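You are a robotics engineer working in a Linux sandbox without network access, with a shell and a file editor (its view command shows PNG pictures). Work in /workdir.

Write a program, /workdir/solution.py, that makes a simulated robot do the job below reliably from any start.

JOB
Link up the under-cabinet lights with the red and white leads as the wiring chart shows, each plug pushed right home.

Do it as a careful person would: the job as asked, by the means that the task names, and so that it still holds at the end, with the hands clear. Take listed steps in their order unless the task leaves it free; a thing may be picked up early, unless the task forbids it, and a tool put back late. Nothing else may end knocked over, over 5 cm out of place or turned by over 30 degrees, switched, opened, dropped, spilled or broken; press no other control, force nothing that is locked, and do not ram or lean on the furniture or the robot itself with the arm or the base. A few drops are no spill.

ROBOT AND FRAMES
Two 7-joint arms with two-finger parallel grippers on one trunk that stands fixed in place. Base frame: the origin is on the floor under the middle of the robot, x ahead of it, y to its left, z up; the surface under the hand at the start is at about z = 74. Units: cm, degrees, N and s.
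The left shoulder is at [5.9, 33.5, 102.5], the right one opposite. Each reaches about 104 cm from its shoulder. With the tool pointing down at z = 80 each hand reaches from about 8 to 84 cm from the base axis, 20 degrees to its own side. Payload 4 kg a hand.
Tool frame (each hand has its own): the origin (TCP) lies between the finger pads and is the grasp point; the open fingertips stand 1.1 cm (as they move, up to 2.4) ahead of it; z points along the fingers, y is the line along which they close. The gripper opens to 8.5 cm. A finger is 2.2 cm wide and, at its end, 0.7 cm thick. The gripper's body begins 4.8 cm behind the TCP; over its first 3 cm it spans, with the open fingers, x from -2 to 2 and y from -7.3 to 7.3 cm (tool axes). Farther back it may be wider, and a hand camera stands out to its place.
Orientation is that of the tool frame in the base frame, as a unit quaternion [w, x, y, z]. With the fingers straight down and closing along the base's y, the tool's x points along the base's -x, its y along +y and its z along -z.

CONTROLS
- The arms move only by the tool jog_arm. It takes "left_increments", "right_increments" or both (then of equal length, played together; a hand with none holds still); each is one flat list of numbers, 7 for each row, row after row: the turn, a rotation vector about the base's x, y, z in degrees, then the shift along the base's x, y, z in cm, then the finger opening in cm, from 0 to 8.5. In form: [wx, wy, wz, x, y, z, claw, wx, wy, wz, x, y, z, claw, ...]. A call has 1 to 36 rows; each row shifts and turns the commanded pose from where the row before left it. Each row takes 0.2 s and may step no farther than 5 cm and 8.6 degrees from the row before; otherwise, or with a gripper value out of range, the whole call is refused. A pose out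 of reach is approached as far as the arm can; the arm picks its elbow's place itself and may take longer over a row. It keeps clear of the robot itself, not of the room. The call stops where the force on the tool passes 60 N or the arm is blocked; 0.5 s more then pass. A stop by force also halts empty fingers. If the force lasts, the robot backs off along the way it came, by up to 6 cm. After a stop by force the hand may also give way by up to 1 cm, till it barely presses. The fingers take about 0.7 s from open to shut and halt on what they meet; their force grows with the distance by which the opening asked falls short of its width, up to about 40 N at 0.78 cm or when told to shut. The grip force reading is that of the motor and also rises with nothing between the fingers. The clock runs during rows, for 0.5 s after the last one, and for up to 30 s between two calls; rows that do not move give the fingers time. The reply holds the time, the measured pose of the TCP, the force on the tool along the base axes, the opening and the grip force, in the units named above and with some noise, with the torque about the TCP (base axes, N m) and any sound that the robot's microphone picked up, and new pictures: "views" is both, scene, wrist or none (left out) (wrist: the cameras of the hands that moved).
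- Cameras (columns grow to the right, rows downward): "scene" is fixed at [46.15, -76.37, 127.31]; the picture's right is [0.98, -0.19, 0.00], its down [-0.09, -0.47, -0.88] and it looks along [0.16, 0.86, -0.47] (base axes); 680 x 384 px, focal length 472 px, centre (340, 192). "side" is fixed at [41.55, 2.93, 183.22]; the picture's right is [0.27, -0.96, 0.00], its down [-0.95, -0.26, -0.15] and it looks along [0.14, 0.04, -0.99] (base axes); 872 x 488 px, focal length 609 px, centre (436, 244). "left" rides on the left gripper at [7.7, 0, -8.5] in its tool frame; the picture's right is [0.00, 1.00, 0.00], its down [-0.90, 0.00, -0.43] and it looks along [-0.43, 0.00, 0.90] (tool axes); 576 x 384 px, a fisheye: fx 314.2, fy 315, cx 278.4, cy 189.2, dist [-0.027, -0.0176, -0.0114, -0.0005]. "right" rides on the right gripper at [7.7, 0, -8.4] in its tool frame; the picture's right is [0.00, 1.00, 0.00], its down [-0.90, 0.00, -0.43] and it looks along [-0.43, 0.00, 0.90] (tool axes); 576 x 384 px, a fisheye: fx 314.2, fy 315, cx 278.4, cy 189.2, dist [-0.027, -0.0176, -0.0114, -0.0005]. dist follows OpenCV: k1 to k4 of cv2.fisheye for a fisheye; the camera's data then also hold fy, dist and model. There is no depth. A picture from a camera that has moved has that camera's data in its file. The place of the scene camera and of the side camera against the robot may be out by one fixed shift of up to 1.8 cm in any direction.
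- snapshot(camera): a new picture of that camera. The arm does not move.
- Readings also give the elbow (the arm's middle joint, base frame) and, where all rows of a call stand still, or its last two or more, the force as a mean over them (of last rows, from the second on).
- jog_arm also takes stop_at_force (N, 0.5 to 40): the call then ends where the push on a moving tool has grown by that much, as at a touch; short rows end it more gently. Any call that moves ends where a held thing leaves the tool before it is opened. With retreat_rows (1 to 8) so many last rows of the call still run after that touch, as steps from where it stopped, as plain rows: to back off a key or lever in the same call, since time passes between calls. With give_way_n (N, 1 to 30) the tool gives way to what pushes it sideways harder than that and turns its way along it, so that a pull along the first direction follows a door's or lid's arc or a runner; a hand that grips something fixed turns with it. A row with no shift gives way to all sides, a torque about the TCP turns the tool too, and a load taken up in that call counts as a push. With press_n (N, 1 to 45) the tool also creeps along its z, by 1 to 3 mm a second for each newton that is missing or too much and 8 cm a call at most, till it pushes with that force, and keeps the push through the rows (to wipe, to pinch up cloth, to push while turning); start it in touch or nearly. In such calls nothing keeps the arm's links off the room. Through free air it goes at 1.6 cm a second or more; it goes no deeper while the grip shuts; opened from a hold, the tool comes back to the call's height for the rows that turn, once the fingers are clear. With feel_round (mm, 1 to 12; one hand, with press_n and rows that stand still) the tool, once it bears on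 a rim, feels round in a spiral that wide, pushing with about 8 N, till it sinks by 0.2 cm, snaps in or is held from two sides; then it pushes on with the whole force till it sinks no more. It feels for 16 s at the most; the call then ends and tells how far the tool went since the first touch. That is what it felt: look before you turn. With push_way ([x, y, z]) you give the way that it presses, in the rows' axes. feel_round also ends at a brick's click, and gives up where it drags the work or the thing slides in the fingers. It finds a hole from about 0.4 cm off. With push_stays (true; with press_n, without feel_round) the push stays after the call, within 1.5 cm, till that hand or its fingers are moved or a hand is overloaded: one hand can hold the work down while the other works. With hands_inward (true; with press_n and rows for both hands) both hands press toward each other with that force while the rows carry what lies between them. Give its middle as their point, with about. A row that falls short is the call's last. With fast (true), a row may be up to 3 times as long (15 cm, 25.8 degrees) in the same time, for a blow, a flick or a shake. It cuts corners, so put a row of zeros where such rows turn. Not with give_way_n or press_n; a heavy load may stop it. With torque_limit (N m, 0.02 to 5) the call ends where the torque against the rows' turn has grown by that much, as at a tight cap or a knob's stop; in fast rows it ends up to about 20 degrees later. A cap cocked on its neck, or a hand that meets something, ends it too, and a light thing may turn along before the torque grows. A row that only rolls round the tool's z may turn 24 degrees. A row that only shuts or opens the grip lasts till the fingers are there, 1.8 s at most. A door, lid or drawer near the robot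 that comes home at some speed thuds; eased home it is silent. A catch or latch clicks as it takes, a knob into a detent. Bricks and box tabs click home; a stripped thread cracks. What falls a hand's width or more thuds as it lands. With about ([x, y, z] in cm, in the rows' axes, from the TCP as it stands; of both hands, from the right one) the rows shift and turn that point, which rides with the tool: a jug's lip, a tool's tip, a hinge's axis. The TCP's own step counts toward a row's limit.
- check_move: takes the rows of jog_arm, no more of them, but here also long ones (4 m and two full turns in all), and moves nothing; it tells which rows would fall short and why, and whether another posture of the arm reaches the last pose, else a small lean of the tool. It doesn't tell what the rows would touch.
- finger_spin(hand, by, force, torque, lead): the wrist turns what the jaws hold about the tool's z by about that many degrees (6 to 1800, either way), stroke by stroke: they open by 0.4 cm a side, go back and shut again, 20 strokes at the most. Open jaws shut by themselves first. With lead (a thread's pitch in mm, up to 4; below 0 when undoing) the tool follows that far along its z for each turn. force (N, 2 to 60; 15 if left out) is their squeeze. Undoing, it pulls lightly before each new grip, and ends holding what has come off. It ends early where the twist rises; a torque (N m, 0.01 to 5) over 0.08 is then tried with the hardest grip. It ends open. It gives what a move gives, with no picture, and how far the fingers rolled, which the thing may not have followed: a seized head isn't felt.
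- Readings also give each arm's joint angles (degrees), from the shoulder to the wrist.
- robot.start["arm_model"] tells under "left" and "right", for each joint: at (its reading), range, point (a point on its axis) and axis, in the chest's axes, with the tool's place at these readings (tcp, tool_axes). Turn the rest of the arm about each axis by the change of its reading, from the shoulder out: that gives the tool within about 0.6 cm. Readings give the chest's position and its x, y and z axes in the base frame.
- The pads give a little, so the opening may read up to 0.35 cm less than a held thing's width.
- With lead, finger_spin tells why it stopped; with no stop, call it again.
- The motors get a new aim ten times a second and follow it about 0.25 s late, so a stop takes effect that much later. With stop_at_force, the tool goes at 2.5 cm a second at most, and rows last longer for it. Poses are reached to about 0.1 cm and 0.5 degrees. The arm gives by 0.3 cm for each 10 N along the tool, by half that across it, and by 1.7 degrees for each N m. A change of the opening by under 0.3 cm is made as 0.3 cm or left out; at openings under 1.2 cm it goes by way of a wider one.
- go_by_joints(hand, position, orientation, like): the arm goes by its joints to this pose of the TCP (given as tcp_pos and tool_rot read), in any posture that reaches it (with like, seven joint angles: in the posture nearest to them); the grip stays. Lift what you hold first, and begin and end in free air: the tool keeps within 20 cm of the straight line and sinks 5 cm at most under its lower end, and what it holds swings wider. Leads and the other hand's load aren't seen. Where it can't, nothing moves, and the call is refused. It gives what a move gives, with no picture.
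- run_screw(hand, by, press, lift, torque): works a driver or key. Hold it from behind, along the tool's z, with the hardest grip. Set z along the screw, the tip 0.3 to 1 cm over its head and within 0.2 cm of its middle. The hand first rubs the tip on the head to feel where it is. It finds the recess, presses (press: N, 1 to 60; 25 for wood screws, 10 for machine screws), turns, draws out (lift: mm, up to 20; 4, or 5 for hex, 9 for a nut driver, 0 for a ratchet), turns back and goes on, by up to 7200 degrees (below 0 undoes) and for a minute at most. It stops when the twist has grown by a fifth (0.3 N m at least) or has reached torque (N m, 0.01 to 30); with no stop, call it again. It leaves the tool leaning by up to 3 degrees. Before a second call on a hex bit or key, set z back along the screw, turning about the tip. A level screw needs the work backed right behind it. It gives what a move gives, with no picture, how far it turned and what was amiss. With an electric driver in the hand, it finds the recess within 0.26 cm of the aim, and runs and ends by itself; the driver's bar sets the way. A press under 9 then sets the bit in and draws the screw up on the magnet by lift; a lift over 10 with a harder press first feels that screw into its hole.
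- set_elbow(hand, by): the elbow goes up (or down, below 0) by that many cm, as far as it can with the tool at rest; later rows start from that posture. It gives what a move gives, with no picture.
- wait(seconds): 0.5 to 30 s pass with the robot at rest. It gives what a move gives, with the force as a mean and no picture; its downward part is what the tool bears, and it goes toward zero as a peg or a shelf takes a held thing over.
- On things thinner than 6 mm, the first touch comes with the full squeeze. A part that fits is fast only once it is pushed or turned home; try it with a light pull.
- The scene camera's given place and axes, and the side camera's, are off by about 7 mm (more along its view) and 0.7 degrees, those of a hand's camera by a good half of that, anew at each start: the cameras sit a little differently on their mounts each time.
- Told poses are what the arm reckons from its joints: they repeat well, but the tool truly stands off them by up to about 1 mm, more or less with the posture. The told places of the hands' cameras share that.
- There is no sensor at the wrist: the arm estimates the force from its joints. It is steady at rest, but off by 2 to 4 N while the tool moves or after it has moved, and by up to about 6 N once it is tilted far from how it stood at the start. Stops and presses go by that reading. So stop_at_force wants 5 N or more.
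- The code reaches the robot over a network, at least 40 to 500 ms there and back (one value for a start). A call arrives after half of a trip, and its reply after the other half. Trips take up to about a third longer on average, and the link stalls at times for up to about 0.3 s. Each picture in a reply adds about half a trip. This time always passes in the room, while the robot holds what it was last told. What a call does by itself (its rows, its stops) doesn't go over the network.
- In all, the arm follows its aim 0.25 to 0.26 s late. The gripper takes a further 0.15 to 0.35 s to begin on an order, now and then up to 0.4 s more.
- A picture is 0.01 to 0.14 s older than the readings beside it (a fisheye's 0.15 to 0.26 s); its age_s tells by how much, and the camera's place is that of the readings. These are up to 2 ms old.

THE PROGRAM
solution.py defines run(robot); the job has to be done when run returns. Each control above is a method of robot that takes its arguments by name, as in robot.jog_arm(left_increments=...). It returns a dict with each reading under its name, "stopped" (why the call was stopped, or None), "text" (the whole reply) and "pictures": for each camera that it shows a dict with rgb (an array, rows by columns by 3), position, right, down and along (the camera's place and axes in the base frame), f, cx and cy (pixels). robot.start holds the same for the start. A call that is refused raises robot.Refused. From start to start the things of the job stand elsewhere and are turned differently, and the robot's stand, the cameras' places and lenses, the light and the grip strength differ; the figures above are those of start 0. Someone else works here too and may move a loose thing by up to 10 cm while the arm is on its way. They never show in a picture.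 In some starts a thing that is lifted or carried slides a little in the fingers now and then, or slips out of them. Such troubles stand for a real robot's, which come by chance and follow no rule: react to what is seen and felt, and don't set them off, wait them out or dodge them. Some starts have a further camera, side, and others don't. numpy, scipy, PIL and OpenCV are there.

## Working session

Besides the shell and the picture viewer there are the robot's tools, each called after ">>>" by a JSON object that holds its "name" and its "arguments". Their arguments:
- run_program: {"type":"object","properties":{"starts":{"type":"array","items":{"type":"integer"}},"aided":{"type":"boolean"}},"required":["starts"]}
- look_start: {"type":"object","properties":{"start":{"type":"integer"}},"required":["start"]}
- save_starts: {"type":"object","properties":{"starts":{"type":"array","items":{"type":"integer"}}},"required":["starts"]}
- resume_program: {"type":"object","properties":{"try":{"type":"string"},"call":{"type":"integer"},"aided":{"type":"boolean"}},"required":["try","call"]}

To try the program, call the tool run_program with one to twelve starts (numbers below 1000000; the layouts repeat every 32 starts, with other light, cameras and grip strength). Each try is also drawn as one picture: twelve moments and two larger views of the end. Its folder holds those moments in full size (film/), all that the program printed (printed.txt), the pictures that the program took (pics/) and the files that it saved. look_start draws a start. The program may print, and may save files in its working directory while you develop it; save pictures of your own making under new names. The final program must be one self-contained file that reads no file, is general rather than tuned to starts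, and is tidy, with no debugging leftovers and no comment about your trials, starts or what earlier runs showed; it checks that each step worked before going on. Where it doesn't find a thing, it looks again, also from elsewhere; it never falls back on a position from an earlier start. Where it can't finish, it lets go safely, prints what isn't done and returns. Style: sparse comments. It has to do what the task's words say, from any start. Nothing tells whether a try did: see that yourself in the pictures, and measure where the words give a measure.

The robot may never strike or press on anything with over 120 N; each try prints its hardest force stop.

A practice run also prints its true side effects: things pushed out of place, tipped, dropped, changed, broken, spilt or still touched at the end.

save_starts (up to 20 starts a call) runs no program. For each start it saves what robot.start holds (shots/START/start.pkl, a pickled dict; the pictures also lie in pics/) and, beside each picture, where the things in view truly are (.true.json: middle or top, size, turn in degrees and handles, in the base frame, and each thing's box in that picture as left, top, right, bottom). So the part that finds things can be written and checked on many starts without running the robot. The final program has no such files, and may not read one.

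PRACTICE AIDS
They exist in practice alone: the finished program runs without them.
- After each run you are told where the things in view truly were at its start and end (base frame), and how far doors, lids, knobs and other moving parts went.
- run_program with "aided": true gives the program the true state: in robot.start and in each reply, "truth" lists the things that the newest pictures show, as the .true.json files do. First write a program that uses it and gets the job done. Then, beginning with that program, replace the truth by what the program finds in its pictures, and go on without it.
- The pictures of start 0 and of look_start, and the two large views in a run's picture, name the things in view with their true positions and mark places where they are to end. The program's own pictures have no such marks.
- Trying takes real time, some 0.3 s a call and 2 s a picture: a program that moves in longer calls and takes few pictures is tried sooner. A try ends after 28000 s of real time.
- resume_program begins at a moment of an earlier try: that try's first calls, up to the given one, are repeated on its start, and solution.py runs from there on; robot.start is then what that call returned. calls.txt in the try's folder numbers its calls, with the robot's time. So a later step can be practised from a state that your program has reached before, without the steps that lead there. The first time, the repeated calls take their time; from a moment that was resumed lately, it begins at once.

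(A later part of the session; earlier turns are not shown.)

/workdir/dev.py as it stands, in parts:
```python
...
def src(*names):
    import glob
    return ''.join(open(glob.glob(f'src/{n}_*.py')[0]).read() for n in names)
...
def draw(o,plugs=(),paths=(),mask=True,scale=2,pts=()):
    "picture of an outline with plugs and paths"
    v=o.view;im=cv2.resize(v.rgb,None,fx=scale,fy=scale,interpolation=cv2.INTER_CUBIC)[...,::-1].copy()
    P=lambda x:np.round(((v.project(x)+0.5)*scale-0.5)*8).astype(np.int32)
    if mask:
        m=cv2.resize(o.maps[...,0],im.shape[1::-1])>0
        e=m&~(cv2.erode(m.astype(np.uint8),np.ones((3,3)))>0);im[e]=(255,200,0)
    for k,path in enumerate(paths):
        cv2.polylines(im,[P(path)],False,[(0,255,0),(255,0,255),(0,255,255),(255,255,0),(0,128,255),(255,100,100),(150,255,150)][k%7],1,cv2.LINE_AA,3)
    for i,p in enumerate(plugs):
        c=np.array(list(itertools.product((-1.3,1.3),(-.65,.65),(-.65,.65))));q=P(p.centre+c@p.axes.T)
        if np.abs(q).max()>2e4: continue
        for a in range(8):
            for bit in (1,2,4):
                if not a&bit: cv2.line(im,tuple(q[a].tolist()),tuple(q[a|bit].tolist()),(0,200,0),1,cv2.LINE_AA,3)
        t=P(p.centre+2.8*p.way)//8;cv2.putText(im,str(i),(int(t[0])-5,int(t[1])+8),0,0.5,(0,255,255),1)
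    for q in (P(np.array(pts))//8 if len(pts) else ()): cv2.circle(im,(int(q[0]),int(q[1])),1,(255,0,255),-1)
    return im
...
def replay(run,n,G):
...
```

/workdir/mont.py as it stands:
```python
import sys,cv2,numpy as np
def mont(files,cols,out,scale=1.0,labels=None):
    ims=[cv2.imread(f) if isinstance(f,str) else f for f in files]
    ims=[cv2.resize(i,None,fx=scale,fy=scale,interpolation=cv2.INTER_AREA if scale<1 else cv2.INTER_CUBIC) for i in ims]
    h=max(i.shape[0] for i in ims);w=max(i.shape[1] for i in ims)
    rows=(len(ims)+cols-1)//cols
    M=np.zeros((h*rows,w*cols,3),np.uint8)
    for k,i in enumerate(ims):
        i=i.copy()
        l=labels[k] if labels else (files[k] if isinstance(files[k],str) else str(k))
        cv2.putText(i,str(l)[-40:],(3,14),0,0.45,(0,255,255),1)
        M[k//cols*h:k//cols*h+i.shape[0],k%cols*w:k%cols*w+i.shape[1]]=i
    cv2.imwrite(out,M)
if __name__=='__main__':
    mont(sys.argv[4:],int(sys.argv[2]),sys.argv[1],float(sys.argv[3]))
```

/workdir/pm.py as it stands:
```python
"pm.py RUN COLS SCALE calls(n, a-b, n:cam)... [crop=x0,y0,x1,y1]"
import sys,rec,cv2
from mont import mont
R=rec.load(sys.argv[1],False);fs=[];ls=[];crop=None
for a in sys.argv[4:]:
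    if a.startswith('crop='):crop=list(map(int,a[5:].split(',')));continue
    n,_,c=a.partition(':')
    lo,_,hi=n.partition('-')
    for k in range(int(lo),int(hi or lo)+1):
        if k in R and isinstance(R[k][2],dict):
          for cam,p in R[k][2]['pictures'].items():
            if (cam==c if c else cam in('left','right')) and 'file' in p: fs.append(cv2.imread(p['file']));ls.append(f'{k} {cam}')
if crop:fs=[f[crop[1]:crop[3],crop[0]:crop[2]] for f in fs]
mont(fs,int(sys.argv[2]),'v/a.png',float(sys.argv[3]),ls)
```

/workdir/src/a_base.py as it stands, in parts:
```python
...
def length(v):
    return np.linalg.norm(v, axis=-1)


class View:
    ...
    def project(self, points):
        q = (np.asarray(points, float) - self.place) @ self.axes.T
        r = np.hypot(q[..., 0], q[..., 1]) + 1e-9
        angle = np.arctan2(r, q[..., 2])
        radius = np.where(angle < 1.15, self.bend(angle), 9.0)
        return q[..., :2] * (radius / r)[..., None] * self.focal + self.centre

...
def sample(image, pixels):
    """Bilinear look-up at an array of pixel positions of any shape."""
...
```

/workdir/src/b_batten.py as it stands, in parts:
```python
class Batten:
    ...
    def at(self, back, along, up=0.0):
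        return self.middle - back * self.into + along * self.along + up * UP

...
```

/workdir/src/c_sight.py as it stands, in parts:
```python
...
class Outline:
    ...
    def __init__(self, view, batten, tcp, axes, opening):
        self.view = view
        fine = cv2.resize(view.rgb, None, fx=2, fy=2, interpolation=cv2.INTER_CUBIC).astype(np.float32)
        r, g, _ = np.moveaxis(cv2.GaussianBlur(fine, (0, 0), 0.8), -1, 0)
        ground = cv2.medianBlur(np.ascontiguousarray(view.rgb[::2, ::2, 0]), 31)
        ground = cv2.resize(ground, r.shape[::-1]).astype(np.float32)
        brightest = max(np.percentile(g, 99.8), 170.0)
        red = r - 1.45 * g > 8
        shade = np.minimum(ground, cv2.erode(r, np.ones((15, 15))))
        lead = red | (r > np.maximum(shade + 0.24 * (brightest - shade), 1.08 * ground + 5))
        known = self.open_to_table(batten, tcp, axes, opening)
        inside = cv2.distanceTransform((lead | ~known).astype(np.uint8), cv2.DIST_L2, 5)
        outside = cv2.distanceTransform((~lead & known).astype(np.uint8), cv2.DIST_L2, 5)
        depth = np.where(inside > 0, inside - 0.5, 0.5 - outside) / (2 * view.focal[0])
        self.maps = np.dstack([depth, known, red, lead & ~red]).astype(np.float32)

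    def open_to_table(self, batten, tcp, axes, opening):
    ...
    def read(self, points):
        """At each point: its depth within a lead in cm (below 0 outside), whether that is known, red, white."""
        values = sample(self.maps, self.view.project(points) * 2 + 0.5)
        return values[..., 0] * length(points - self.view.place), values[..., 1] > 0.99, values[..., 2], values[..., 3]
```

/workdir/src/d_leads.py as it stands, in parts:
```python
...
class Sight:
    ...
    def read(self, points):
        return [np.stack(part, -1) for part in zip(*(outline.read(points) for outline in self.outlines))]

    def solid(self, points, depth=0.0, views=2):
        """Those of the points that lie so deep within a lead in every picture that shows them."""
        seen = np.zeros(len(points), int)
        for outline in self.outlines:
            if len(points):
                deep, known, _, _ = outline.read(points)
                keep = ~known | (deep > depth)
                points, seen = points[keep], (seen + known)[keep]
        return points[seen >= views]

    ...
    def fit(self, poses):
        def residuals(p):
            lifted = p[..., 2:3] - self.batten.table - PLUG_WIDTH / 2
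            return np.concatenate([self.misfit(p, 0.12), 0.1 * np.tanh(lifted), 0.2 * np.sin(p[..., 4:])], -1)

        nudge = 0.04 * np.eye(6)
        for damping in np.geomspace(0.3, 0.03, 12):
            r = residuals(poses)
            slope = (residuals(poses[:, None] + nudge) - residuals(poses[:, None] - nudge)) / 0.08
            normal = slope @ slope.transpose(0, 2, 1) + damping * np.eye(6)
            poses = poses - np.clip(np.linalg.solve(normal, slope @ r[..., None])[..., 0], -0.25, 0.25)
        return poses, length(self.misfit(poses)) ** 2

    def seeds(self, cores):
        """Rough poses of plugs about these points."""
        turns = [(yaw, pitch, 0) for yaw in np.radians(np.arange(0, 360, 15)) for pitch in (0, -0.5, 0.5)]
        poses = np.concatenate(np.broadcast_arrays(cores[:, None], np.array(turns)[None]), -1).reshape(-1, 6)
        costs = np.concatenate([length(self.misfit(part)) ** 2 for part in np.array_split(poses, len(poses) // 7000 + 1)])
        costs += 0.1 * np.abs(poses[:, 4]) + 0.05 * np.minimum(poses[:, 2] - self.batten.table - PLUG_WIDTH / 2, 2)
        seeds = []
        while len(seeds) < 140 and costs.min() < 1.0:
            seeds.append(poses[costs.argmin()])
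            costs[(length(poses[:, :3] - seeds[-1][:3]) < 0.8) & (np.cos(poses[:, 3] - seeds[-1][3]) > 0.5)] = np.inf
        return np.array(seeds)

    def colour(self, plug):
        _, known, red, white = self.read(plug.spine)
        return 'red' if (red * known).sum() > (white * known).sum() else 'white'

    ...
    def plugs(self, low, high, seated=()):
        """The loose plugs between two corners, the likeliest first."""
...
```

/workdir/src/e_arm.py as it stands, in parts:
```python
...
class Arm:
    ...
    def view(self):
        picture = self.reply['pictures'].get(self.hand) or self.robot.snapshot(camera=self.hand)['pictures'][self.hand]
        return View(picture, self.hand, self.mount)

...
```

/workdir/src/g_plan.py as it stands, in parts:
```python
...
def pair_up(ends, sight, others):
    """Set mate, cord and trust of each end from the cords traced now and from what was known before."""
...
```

```bash
cd /workdir
show(){ sed -n "/^\[$2 /,/^\[$3 /p" runs/$1/log.txt | sed -E "s/'push_way[^}]*//; s/\(left hand\)|\(right hand\)//; s/the force on the tool changed.*/F/" | cut -c1-250; echo; }; show 011_start38 182 188; show 011_start44 300 305; show 011_start49 597 619
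```

```text
[182 582] left go [69.72, 15.03, 80.28, 0.1, 0.0, 0.0] off [-0.01, -0.05, -0.0, 0.25, -0.11, -0.11] F [-0.1, 1.6, -0.3] w 1.27  
[183 584] left go [71.76, 15.04, 80.28, 0.1, 0.0, 0.0] off [-1.5, -0.02, -0.05, 0.25, -0.11, 0.0] F [-2.2, 1.2, -1.1] w 1.27 {'stop_at_force': 9} ['stopped in row 7 : F
[183 584] pushed 9 0.86
[184 602] left go [70.26, 15.02, 80.23, 0.34, -0.11, 0.0] off [0.34, -0.08, 0.01, -0.35, -0.34, 2.41] F [-6.5, 2.4, -0.6] w 1.27 {'press_n': 25, 'feel_round': 6, } ['the left tool went since the first touch: [0.33, -0.07, -0.01]']
[184 602] FELT 0.54
[185 607] left go [73.24, 14.94, 80.24, -0.01, -0.46, 2.41] off [-2.28, -0.01, 0.02, -0.57, -3.57, 1.01] F [-33.5, 0.7, 5.3] w 1.33 {'stop_at_force': 30} ['heard: snap']
[185 607] pushed 30 0.3
[186 610] left go [73.24, 14.94, 80.24, -0.01, -0.46, 2.41] off [-1.58, -0.4, -0.1, -0.4, -2.08, 0.57] F [-33.5, 1.5, 5.0] w 2.29  
[187 611] left go [73.32, 14.84, 82.24, -0.01, -0.46, 2.41] off [-1.65, -0.3, -2.08, -0.3, -2.87, 0.45] F [-31.6, 3.1, 0.5] w 2.29  
[188 614] left go [73.61, 14.59, 87.22, -0.01, -0.46, 2.41] off [-1.84, -0.06, -6.53, -0.39, -5.52, 0.79] F [-1.1, 0.9, 1.3] w 2.29  ['stopped in row 4 : the arm was blocked (hand on something outside); the commanded pose is now the m']

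[300 849] left go [71.82, 34.55, 80.22, -0.23, -0.23, -0.0] off [-1.57, 0.01, 0.0, 0.0, -0.11, -0.11] F [1.2, 1.3, -0.8] w 1.27 {'stop_at_force': 9} ['stopped in row 8 : F
[300 849] pushed 9 0.95
[301 866] left go [70.25, 34.56, 80.22, -0.23, -0.34, -0.12] off [0.17, -0.05, -0.04, -0.01, -0.23, 2.29] F [-7.5, 2.1, 0.3] w 1.27 {'press_n': 25, 'feel_round': 6, } ['the left tool went since the first touch: [0.15, -0.09, -0.01]']
[301 866] FELT 0.79
[302 871] left go [73.31, 34.51, 80.18, -0.24, -0.58, 2.18] off [-2.22, -0.05, 0.01, -0.2, -3.45, 0.56] F [-30.4, -1.1, 5.7] w 1.33 {'stop_at_force': 30} ['heard: snap']
[302 871] pushed 30 0.24
[303 874] left go [73.31, 34.51, 80.18, -0.24, -0.58, 2.18] off [-1.71, -0.42, -0.09, -0.04, -1.95, 0.34] F [-31.4, -2.3, 4.7] w 2.29  
[304 875] left go [73.39, 34.42, 82.18, -0.24, -0.58, 2.18] off [-1.79, -0.34, -2.07, -0.06, -2.98, 0.11] F [-31.3, 1.4, -3.4] w 2.24  
[305 877] left go [73.7, 34.22, 87.16, -0.24, -0.58, 2.18] off [-1.97, -0.21, -6.21, 0.18, -5.73, -1.03] F [0.9, 1.6, -1.2] w 2.29  ['stopped in row 4 : the arm was blocked (hand on something outside); the commanded pose is now the m']

[597 1647] right go [70.02, -21.91, 80.3, -0.03, 0.0, 0.0] off [-0.07, -0.2, 0.07, -0.43, 0.12, -0.34] F [-3.4, 8.0, 4.1] w 1.27  
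[598 1649] right go [72.04, -22.11, 80.37, -0.46, 0.12, -0.34] off [-1.54, 0.25, 0.18, 0.46, -0.46, 0.34] F [-2.3, 3.6, 1.2] w 1.27 {'stop_at_force': 9} ['stopped in row 8 : F
[598 1649] pushed 9 0.93
[599 1658] right go [70.5, -21.86, 80.55, 0.0, -0.34, 0.0] off [0.88, 0.23, -0.09, -0.99, -9.05, -1.92] F [-3.2, -0.3, -0.3] w 1.27 {'press_n': 25, 'feel_round': 6, } ['the right tool went since the first touch: [0.82, 0.22, -0.11]', 'stopped in row 
[599 1658] FELT 0.38
[600 1663] right go [73.86, -21.63, 80.46, -0.99, -9.4, -1.92] off [-2.41, 0.05, 0.05, 0.02, -0.91, -0.01] F [-6.3, -0.5, 0.4] w 1.27 {'stop_at_force': 30} ['stopped in row 10 : F
[600 1663] pushed 30 0.34
[601 1667] right go [74.59, -21.58, 80.51, -0.98, -10.31, -1.93] off [-3.09, 0.03, 0.03, 0.07, -1.5, -0.47] F [-31.0, -2.3, 8.1] w 1.27 {'stop_at_force': 40} ['right hand out of reach, approached as far as the arm can: row 13 (row 13: joint 4 at its 
[601 1667] pushed 40 0.34
[602 1669] right go [74.59, -21.58, 80.51, -0.98, -10.31, -1.93] off [-2.71, -0.21, -0.12, 0.61, -0.93, -0.18] F [-29.7, -3.0, 8.5] w 2.24  
[603 1671] right go [74.98, -21.51, 82.47, -0.98, -10.31, -1.93] off [-3.1, -0.3, -2.05, 0.62, -1.05, -0.29] F [-24.9, -1.8, 1.8] w 2.24  ['right hand out of reach, approached as far as the arm can: row 3 (row 3: joint 4 at its end (1 is at the shoul
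[604 1672] right go [75.96, -21.33, 87.37, -0.98, -10.31, -1.93] off [-4.1, -0.6, -6.87, 0.53, -1.04, -0.53] F [-18.8, -2.4, -1.6] w 2.24  ['right hand out of reach, approached as far as the arm can: row 1 (row 1: joint 4 at its end (1 is at the shou
[604 1672] SEATED splitter IN False
[604 1672] STEP 
[604 1672] PRESS splitter IN
[605 1674] right go [72.36, -34.92, 87.96, -0.03, 3.12, 0.0] off [0.7, 13.21, -3.64, -1.1, -11.14, -1.92] F [-1.7, 1.1, 1.7] w 8.48  ['right hand out of reach, approached as far as the arm can: row 1 (row 1: joint 4 at its end (1 is at the shoul']
[606 1678] right go [68.9, -24.91, 89.58, -0.03, 13.61, 0.0] off [0.03, 0.02, 0.01, 0.07, -0.06, 0.34] F [-0.5, -1.3, -1.1] w 8.48  
[607 1680] right go [72.37, -21.92, 87.96, -0.03, 3.12, 0.0] off [0.0, 0.02, -0.0, 0.15, 0.09, -0.0] F [-1.7, -0.8, -0.2] w 8.48  
[608 1682] right go [72.37, -16.92, 87.96, -0.03, 3.12, 0.0] off [-0.03, -0.04, -0.03, 0.15, 0.09, -0.0] F [-2.3, -0.1, 2.5] w 8.48  
[609 1684] right go [72.38, -8.92, 87.96, -0.03, 3.12, 0.0] off [0.01, 0.05, 0.01, 0.04, -0.14, 0.34] F [-1.5, 0.6, -0.8] w 8.48  
[609 1684] SIGHT 5 
[609 1684] found [('w', 67.88, -22.42, 0.97, -29.77, 0.25)] gone 0 loose 4 
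[610 1684] TAKE right [71.12, -21.91, 80.18, -0.03, 7.0, 0.0] open 2.0 cost 0.94 lean 7 flip 0 
[611 1687] right go [70.27, -21.91, 87.13, -0.03, 7.0, 0.0] off [0.01, 0.08, 0.02, -0.19, -0.0, 0.13] F [-0.6, -0.3, 0.3] w 2.04  
[612 1688] right go [70.45, -21.91, 85.64, -0.03, 7.0, 0.0] off [-0.02, -0.05, 0.08, -0.19, -0.0, 0.13] F [-1.1, 2.4, 1.5] w 2.04  
[613 1691] right go [71.12, -21.91, 80.18, -0.03, 7.0, 0.0] off [0.07, -0.01, 0.23, -0.18, 0.11, 0.24] F [-0.2, -0.1, 6.3] w 2.04 {'stop_at_force': 10} 
[614 1694] right go [71.12, -21.91, 80.18, -0.03, 7.0, 0.0] off [0.07, 0.06, 0.29, -0.06, 0.22, 0.35] F [-1.9, 1.2, 5.6] w 1.44  
[615 1697] right go [73.15, -21.92, 80.18, -0.03, 7.0, 0.0] off [-1.68, 0.11, 0.25, 0.16, -1.84, 0.22] F [-3.7, 0.8, 5.3] w 1.36 {'stop_at_force': 30} ['stopped in row 13 : F
[615 1697] pushed 30 -0.28
[616 1702] right go [73.99, -21.81, 80.43, 0.12, 5.16, 0.22] off [-2.35, 0.07, 0.1, -0.01, -3.9, -0.34] F [-31.3, -0.6, 13.2] w 1.36 {'stop_at_force': 40} 
[616 1702] pushed 40 -0.31
[617 1704] right go [73.99, -21.81, 80.43, 0.12, 5.16, 0.22] off [-2.35, 0.03, -0.11, 0.1, -3.9, -0.57] F [-29.2, 1.6, 11.6] w 2.37  
[618 1705] right go [73.94, -21.8, 82.43, 0.12, 5.16, 0.22] off [-2.28, 0.01, -2.09, 0.1, -4.47, -0.45] F [-29.1, 0.8, -1.7] w 2.28  
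[619 1708] right go [73.88, -21.78, 87.43, 0.12, 5.16, 0.22] off [-2.21, 0.03, -6.76, -0.01, -6.42, -0.57] F [-0.6, 1.8, 1.3] w 2.28  ['stopped in row 5 : the arm was blocked (hand on something outside); the commanded pose is now the ']
```

```bash
cd /workdir; grep -E "CONNECT|DRAG|MISSED|NOT THERE|SEATED|TAKE" runs/011_start49/log.txt | sed -n '19,60p' | cut -c1-130; python pm.py 011_start49 4 0.62 218-220 250 300 326 364 402 432 483 517 521 550 589 596 607 760
```

```text
[199 546] CONNECT light B [62.18, -19.97, 74.68] -0.86 -0.0 best 0.0
[200 546] TAKE right [61.59, -19.96, 76.77, -0.86, 7.0, 0.0] open 2.6 cost 0.0 lean 7 flip 0 
[212 576] SEATED light B True
[229 623] CONNECT splitter 2 [62.56, -25.24, 74.68] -16.34 -0.0 best 11.29
[242 654] DRAG [62.57, -25.25, 74.68] [-1.35, 5.19, -0.0] 5.3
[242 654] TAKE right [57.48, -23.87, 76.51, -23.42, 0.0, 0.0] open 2.0 cost 0.2 lean 0 flip 0 
[317 865] CONNECT splitter 2 [61.99, -19.54, 74.68] -71.42 0.0 best 7.3
[330 896] DRAG [61.95, -19.52, 74.92] [-5.24, 0.96, -0.0] 4.3
[330 896] TAKE right [60.5, -15.5, 76.92, -52.43, 0.0, 0.0] open 2.0 cost 0.15 lean 0 flip 0 
[355 969] CONNECT splitter 2 [56.93, -18.41, 74.68] -2.62 -0.0 best 2.76
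[368 1000] DRAG [56.88, -18.34, 74.68] [-6.17, -3.21, -0.0] 9.3
[368 1000] TAKE right [49.23, -14.9, 76.82, -84.68, 0.0, 0.0] open 2.0 cost 0.42 lean 0 flip 0 
[393 1076] CONNECT splitter 2 [54.43, -21.52, 74.68] 14.12 0.0 best 5.88
[406 1107] DRAG [54.37, -21.47, 74.68] [-5.15, 4.42, -0.0] 9.3
[406 1107] TAKE right [46.02, -20.21, 76.58, -69.43, 0.0, 0.0] open 2.0 cost 0.42 lean 0 flip 0 
[431 1182] CONNECT splitter 2 [54.46, -11.61, 74.68] 46.25 0.0 best 3.22
[432 1182] TAKE right [52.93, -12.63, 77.11, 22.25, 24.0, 0.0] open 3.1 cost 3.22 lean 24 flip 0 
[437 1196] MISSED
[455 1245] CONNECT splitter 2 [54.45, -10.61, 74.68] 48.13 0.0 best 3.48
[456 1245] TAKE right [52.95, -11.69, 77.11, 24.13, 24.0, 0.0] open 3.1 cost 3.48 lean 24 flip 0 slide
[457 1249] NOT THERE
[474 1297] CONNECT splitter 2 [54.44, -10.61, 74.68] 48.46 0.0 best None
[487 1328] DRAG [54.44, -10.58, 74.68] [-2.22, -7.98, -0.0] 12.3
[487 1328] TAKE right [44.44, -16.21, 76.5, 21.09, 0.0, 0.0] open 2.0 cost 0.6 lean 0 flip 0 
[513 1404] CONNECT splitter 2 [55.8, -15.24, 74.68] 86.95 0.0 best 0.18
[514 1404] TAKE right [55.3, -17.01, 77.11, 62.95, 24.0, 0.0] open 3.1 cost 1.15 lean 24 flip 0 slide
[529 1460] SEATED splitter 2 True
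[535 1479] CONNECT dimmer OUT [65.23, 4.69, 74.68] 10.91 0.0 best 0.0
[536 1479] TAKE left [64.64, 4.58, 76.77, 10.91, 7.0, 0.0] open 2.6 cost 0.0 lean 7 flip 0 
[548 1508] SEATED dimmer OUT True
[588 1620] CONNECT splitter IN [66.06, -0.05, 74.68] 2.85 0.0 best 0.91
[590 1624] TAKE right [66.06, -0.05, 76.75, 2.85, 0.0, 0.0] open 2.0 cost 0.91 lean 0 flip 0 
[604 1672] SEATED splitter IN False
[610 1684] TAKE right [71.12, -21.91, 80.18, -0.03, 7.0, 0.0] open 2.0 cost 0.94 lean 7 flip 0 
[624 1720] CONNECT light C [64.99, -28.43, 74.68] -14.83 0.0 best 0.0
[625 1720] TAKE right [64.41, -28.28, 76.77, -14.83, 7.0, 0.0] open 2.6 cost 0.0 lean 7 flip 0 
[637 1750] SEATED light C True
[651 1785] CONNECT splitter 3 [67.87, -22.07, 74.95] -34.92 -1.59 best 9.32
[661 1808] DRAG [68.01, -21.9, 74.79] [-6.79, -1.16, -0.0] 9.3
[661 1808] TAKE right [59.58, -20.84, 76.79, 32.66, 0.0, 0.0] open 2.0 cost 0.42 lean 0 flip 0 
[683 1869] CONNECT splitter 3 [59.47, -20.01, 74.68] 21.78 0.0 best 0.0
[684 1869] TAKE right [58.91, -20.23, 76.77, 21.78, 7.0, 0.0] open 2.6 cost 0.0 lean 7 flip 0 slide
```

View /workdir/v/a.png

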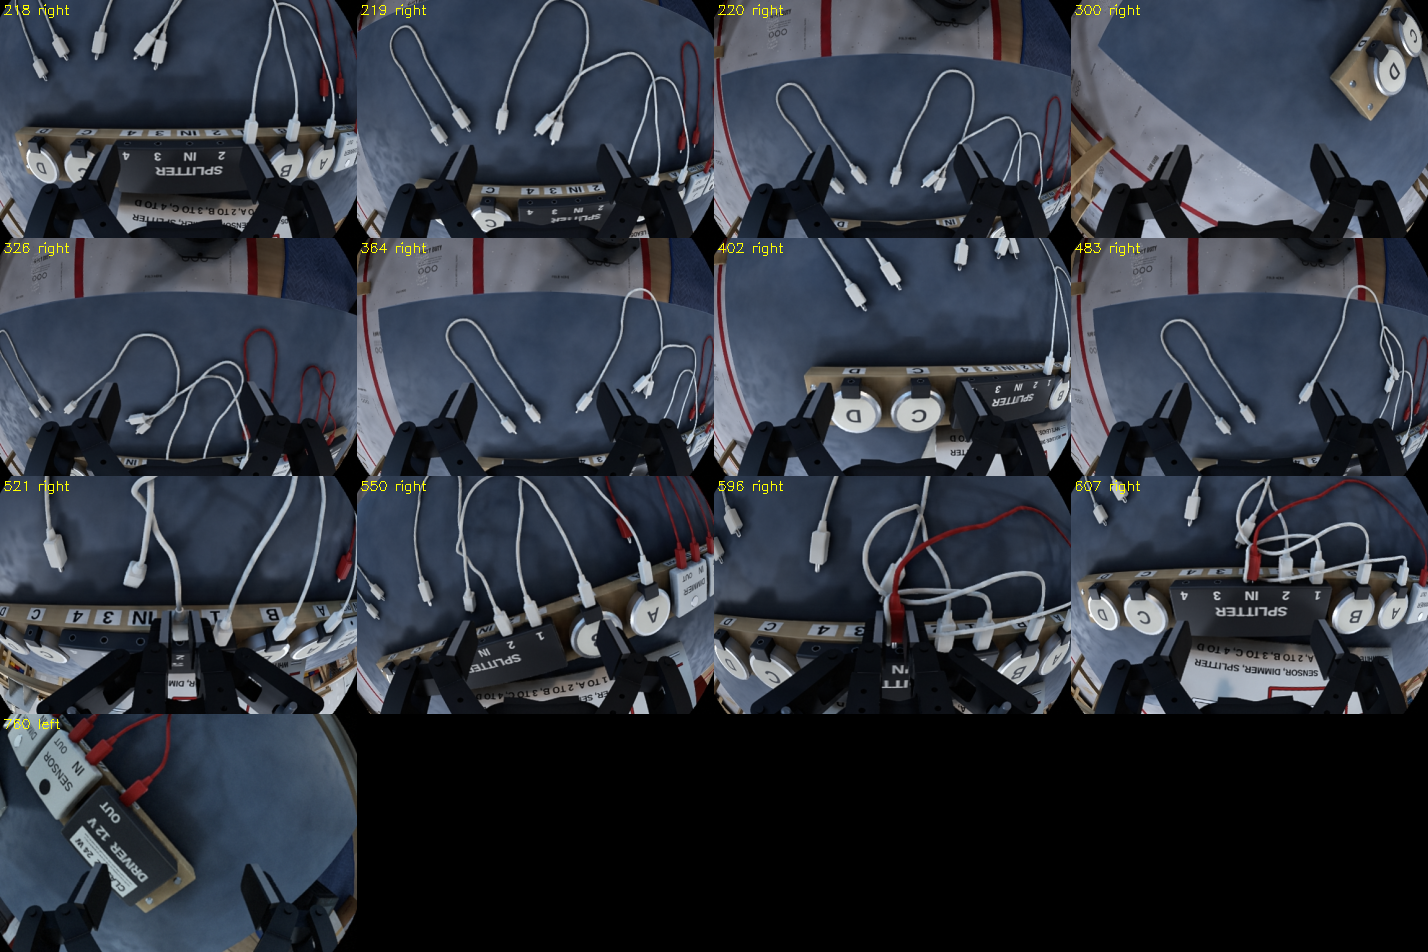

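```bash
cd /workdir
python - <<'E'
s=open('src/c_sight.py').read()
s=s.replace('''        depth = np.where(inside > 0, inside - 0.5, 0.5 - outside) / (2 * view.focal[0])
        self.maps = np.dstack([depth, known, red, lead & ~red]).astype(np.float32)
''','''        depth = np.clip(128.5 + 4 * np.where(inside > 0, inside - 0.5, 0.5 - outside), 0, 255)
        self.maps = np.dstack([depth.astype(np.uint8)] + [np.uint8(255) * flag for flag in (known, red, lead & ~red)])
''')
s=s.replace('''        values = sample(self.maps, self.view.project(points) * 2 + 0.5)
        return values[..., 0] * length(points - self.view.place), values[..., 1] > 0.99, values[..., 2], values[..., 3]
''','''        depth, known, red, white = np.moveaxis(sample(self.maps, self.view.project(points) * 2 + 0.5), -1, 0)
        scale = length(points - self.view.place) / (8 * self.view.focal[0])
        return (depth - 128.0) * scale, known == 255, red / np.float32(255), white / np.float32(255)
''')
open('src/c_sight.py','w').write(s)
s=open('src/d_leads.py').read()
s=s.replace('''        seen = np.zeros(len(points), int)
''','''        if len(points) > 100000:
            return np.concatenate([self.solid(half, depth, views) for half in np.array_split(points, 2)])
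        seen = np.zeros(len(points), int)
''')
s=s.replace("len(poses) // 7000 + 1","len(poses) // 1000 + 1")
s=s.replace('''            slope = (residuals(poses[:, None] + nudge) - residuals(poses[:, None] - nudge)) / 0.08
''','''            slope = np.stack([residuals(poses + step) - residuals(poses - step) for step in 0.04 * np.eye(6)], 1) / 0.08
''').replace("        nudge = 0.04 * np.eye(6)\n","")
open('src/d_leads.py','w').write(s)
E
sed -i 's/m=cv2.resize(o.maps\[...,0\],im.shape\[1::-1\])>0/m=cv2.resize(o.maps[...,0],im.shape[1::-1])>128/' dev.py
cat > t7.py <<'E'
from dev import *
import resource
exec(src('a','b','c','d','e','f','g'))
mem=lambda:resource.getrusage(resource.RUSAGE_SELF).ru_maxrss//1024
print(mem());S,b,loose,seated=replay('011_start45',42,globals());print(mem());t=time.time()
lo,hi=b.at(32,-50),b.at(.5,50);lo[2],hi[2]=b.table+.65,b.table+6.5
F=S.plugs(lo,hi,seated);print(mem(),time.time()-t)
print([(p.colour[0], *np.round([*p.centre[:2], p.yaw, p.cost], 2).tolist()) for p in sorted(F,key=lambda p:-p.centre[1])])
pair_up([p for p in F if p.colour=='red'],S,F);print(mem(),time.time()-t)
E
python t7.py; grep found runs/011_start45/log.txt
cat runs/01[01]_start*/log.txt | grep -E "pushed 9|FELT|since the first" | python -c "
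import sys,re
L=sys.stdin.read().split('\n');print(sorted(float(l.split()[-1]) for l in L if 'pushed 9' in l)[::6])
for i,l in enumerate(L):
    if 'FELT' in l: print(L[i-2].split()[-1],re.search(r'touch: (\[.*?\])',L[i-1])[1],re.search(r'off (\[.*?\])',L[i-1])[1],l.split()[-1],'snap' in L[i-1])"
```

```text
93
251
253 2.596989154815674
[('r', 61.66, 39.71, 0.17, 0.03), ('r', 61.18, 35.83, -0.46, 0.02), ('r', 61.44, 31.46, -25.36, 0.03), ('r', 59.75, 26.95, -16.69, 0.04), ('r', 67.74, 18.22, -20.18, 0.03), ('r', 66.03, 13.74, -22.84, 0.07), ('w', 63.96, 8.85, -28.33, 0.04), ('w', 61.59, 4.68, -28.59, 0.05), ('w', 58.69, -5.96, 27.25, 0.03), ('w', 60.79, -10.29, 25.63, 0.05), ('w', 66.69, -21.13, -5.84, 0.03), ('w', 66.15, -25.93, -6.07, 0.04), ('w', 60.11, -29.94, 6.86, 0.03), ('w', 60.62, -34.7, 4.65, 0.03)]
  trace [61.18, 35.83] [61.66, 39.71] 18.03 15.03
  trace [61.18, 35.83] [59.75, 26.95] 19.77 19.77
  trace [61.44, 31.46] [61.66, 39.71] 20.65 20.65
  trace [61.44, 31.46] [59.75, 26.95] 14.32 11.32
  trace [67.74, 18.22] [66.03, 13.74] 18.7 15.7
  trace [61.66, 39.71] [59.75, 26.95] 22.27 22.27
253 7.605733394622803
[42 116] found [('r', 61.66, 39.71, 0.65, 0.08, 0.03), ('r', 61.18, 35.83, 0.65, -0.42, 0.02), ('r', 61.44, 31.46, 0.65, -25.32, 0.03), ('r', 59.74, 26.94, 0.65, -16.38, 0.04), ('r', 67.74, 18.22, 0.65, -20.26, 0.03), ('r', 66.03, 13.74, 0.65, -19.49, 0.07), ('w', 63.97, 8.86, 0.65, -28.19, 0.04), ('w', 61.58, 4.68, 0.65, -29.93, 0.05), ('w', 58.7, -5.96, 0.65, 27.33, 0.03), ('w', 60.74, -10.29, 0.65, 26.09, 0.04), ('w', 66.71, -21.14, 0.65, -5.79, 0.03), ('w', 66.12, -25.91, 0.65, -9.3, 0.04), ('w', 60.12, -29.94, 0.65, 6.82, 0.03), ('w', 60.61, -34.71, 0.65, 4.41, 0.03)] gone 0 loose 14 
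[-0.09, 0.28, 0.35, 0.38, 0.43, 0.45, 0.47, 0.49, 0.51, 0.52, 0.54, 0.56, 0.58, 0.58, 0.61, 0.63, 0.65, 0.66, 0.69, 0.72, 0.76, 0.82, 0.89, 0.99]
0.99 [0.63, 0.01, 0.09] [0.96, 0.0, 0.1, 0.02, -3.21, -0.46] 0.15 True
0.89 [0.7, 0.05, 0.09] [0.95, 0.05, 0.1, 0.08, -4.02, -1.26] 0.09 True
0.86 [0.33, -0.07, -0.01] [0.34, -0.08, 0.01, -0.35, -0.34, 2.41] 0.54 False
0.92 [0.7, 0.05, 0.15] [0.99, 0.02, 0.14, 0.09, -3.92, -1.52] 0.08 True
0.95 [0.15, -0.09, -0.01] [0.17, -0.05, -0.04, -0.01, -0.23, 2.29] 0.79 False
0.96 [0.75, -0.02, 0.08] [1.01, -0.02, 0.1, 0.12, -3.33, 0.34] 0.07 True
0.91 [0.8, 0.01, 0.15] [1.02, 0.01, 0.13, -0.45, -4.59, 0.36] 0.05 True
0.88 [0.76, 0.05, 0.12] [0.91, 0.05, 0.15, -0.16, -3.79, -1.6] 0.11 True
1.07 [0.35, 0.1, 0.46] [0.45, 0.11, 0.49, 0.79, -0.11, 0.42] 0.63 False
0.93 [0.82, 0.22, -0.11] [0.88, 0.23, -0.09, -0.99, -9.05, -1.92] 0.38 False
0.89 [0.65, -0.02, 0.36] [0.88, 0.02, 0.36, -0.17, -8.83, 0.49] 0.34 False
```

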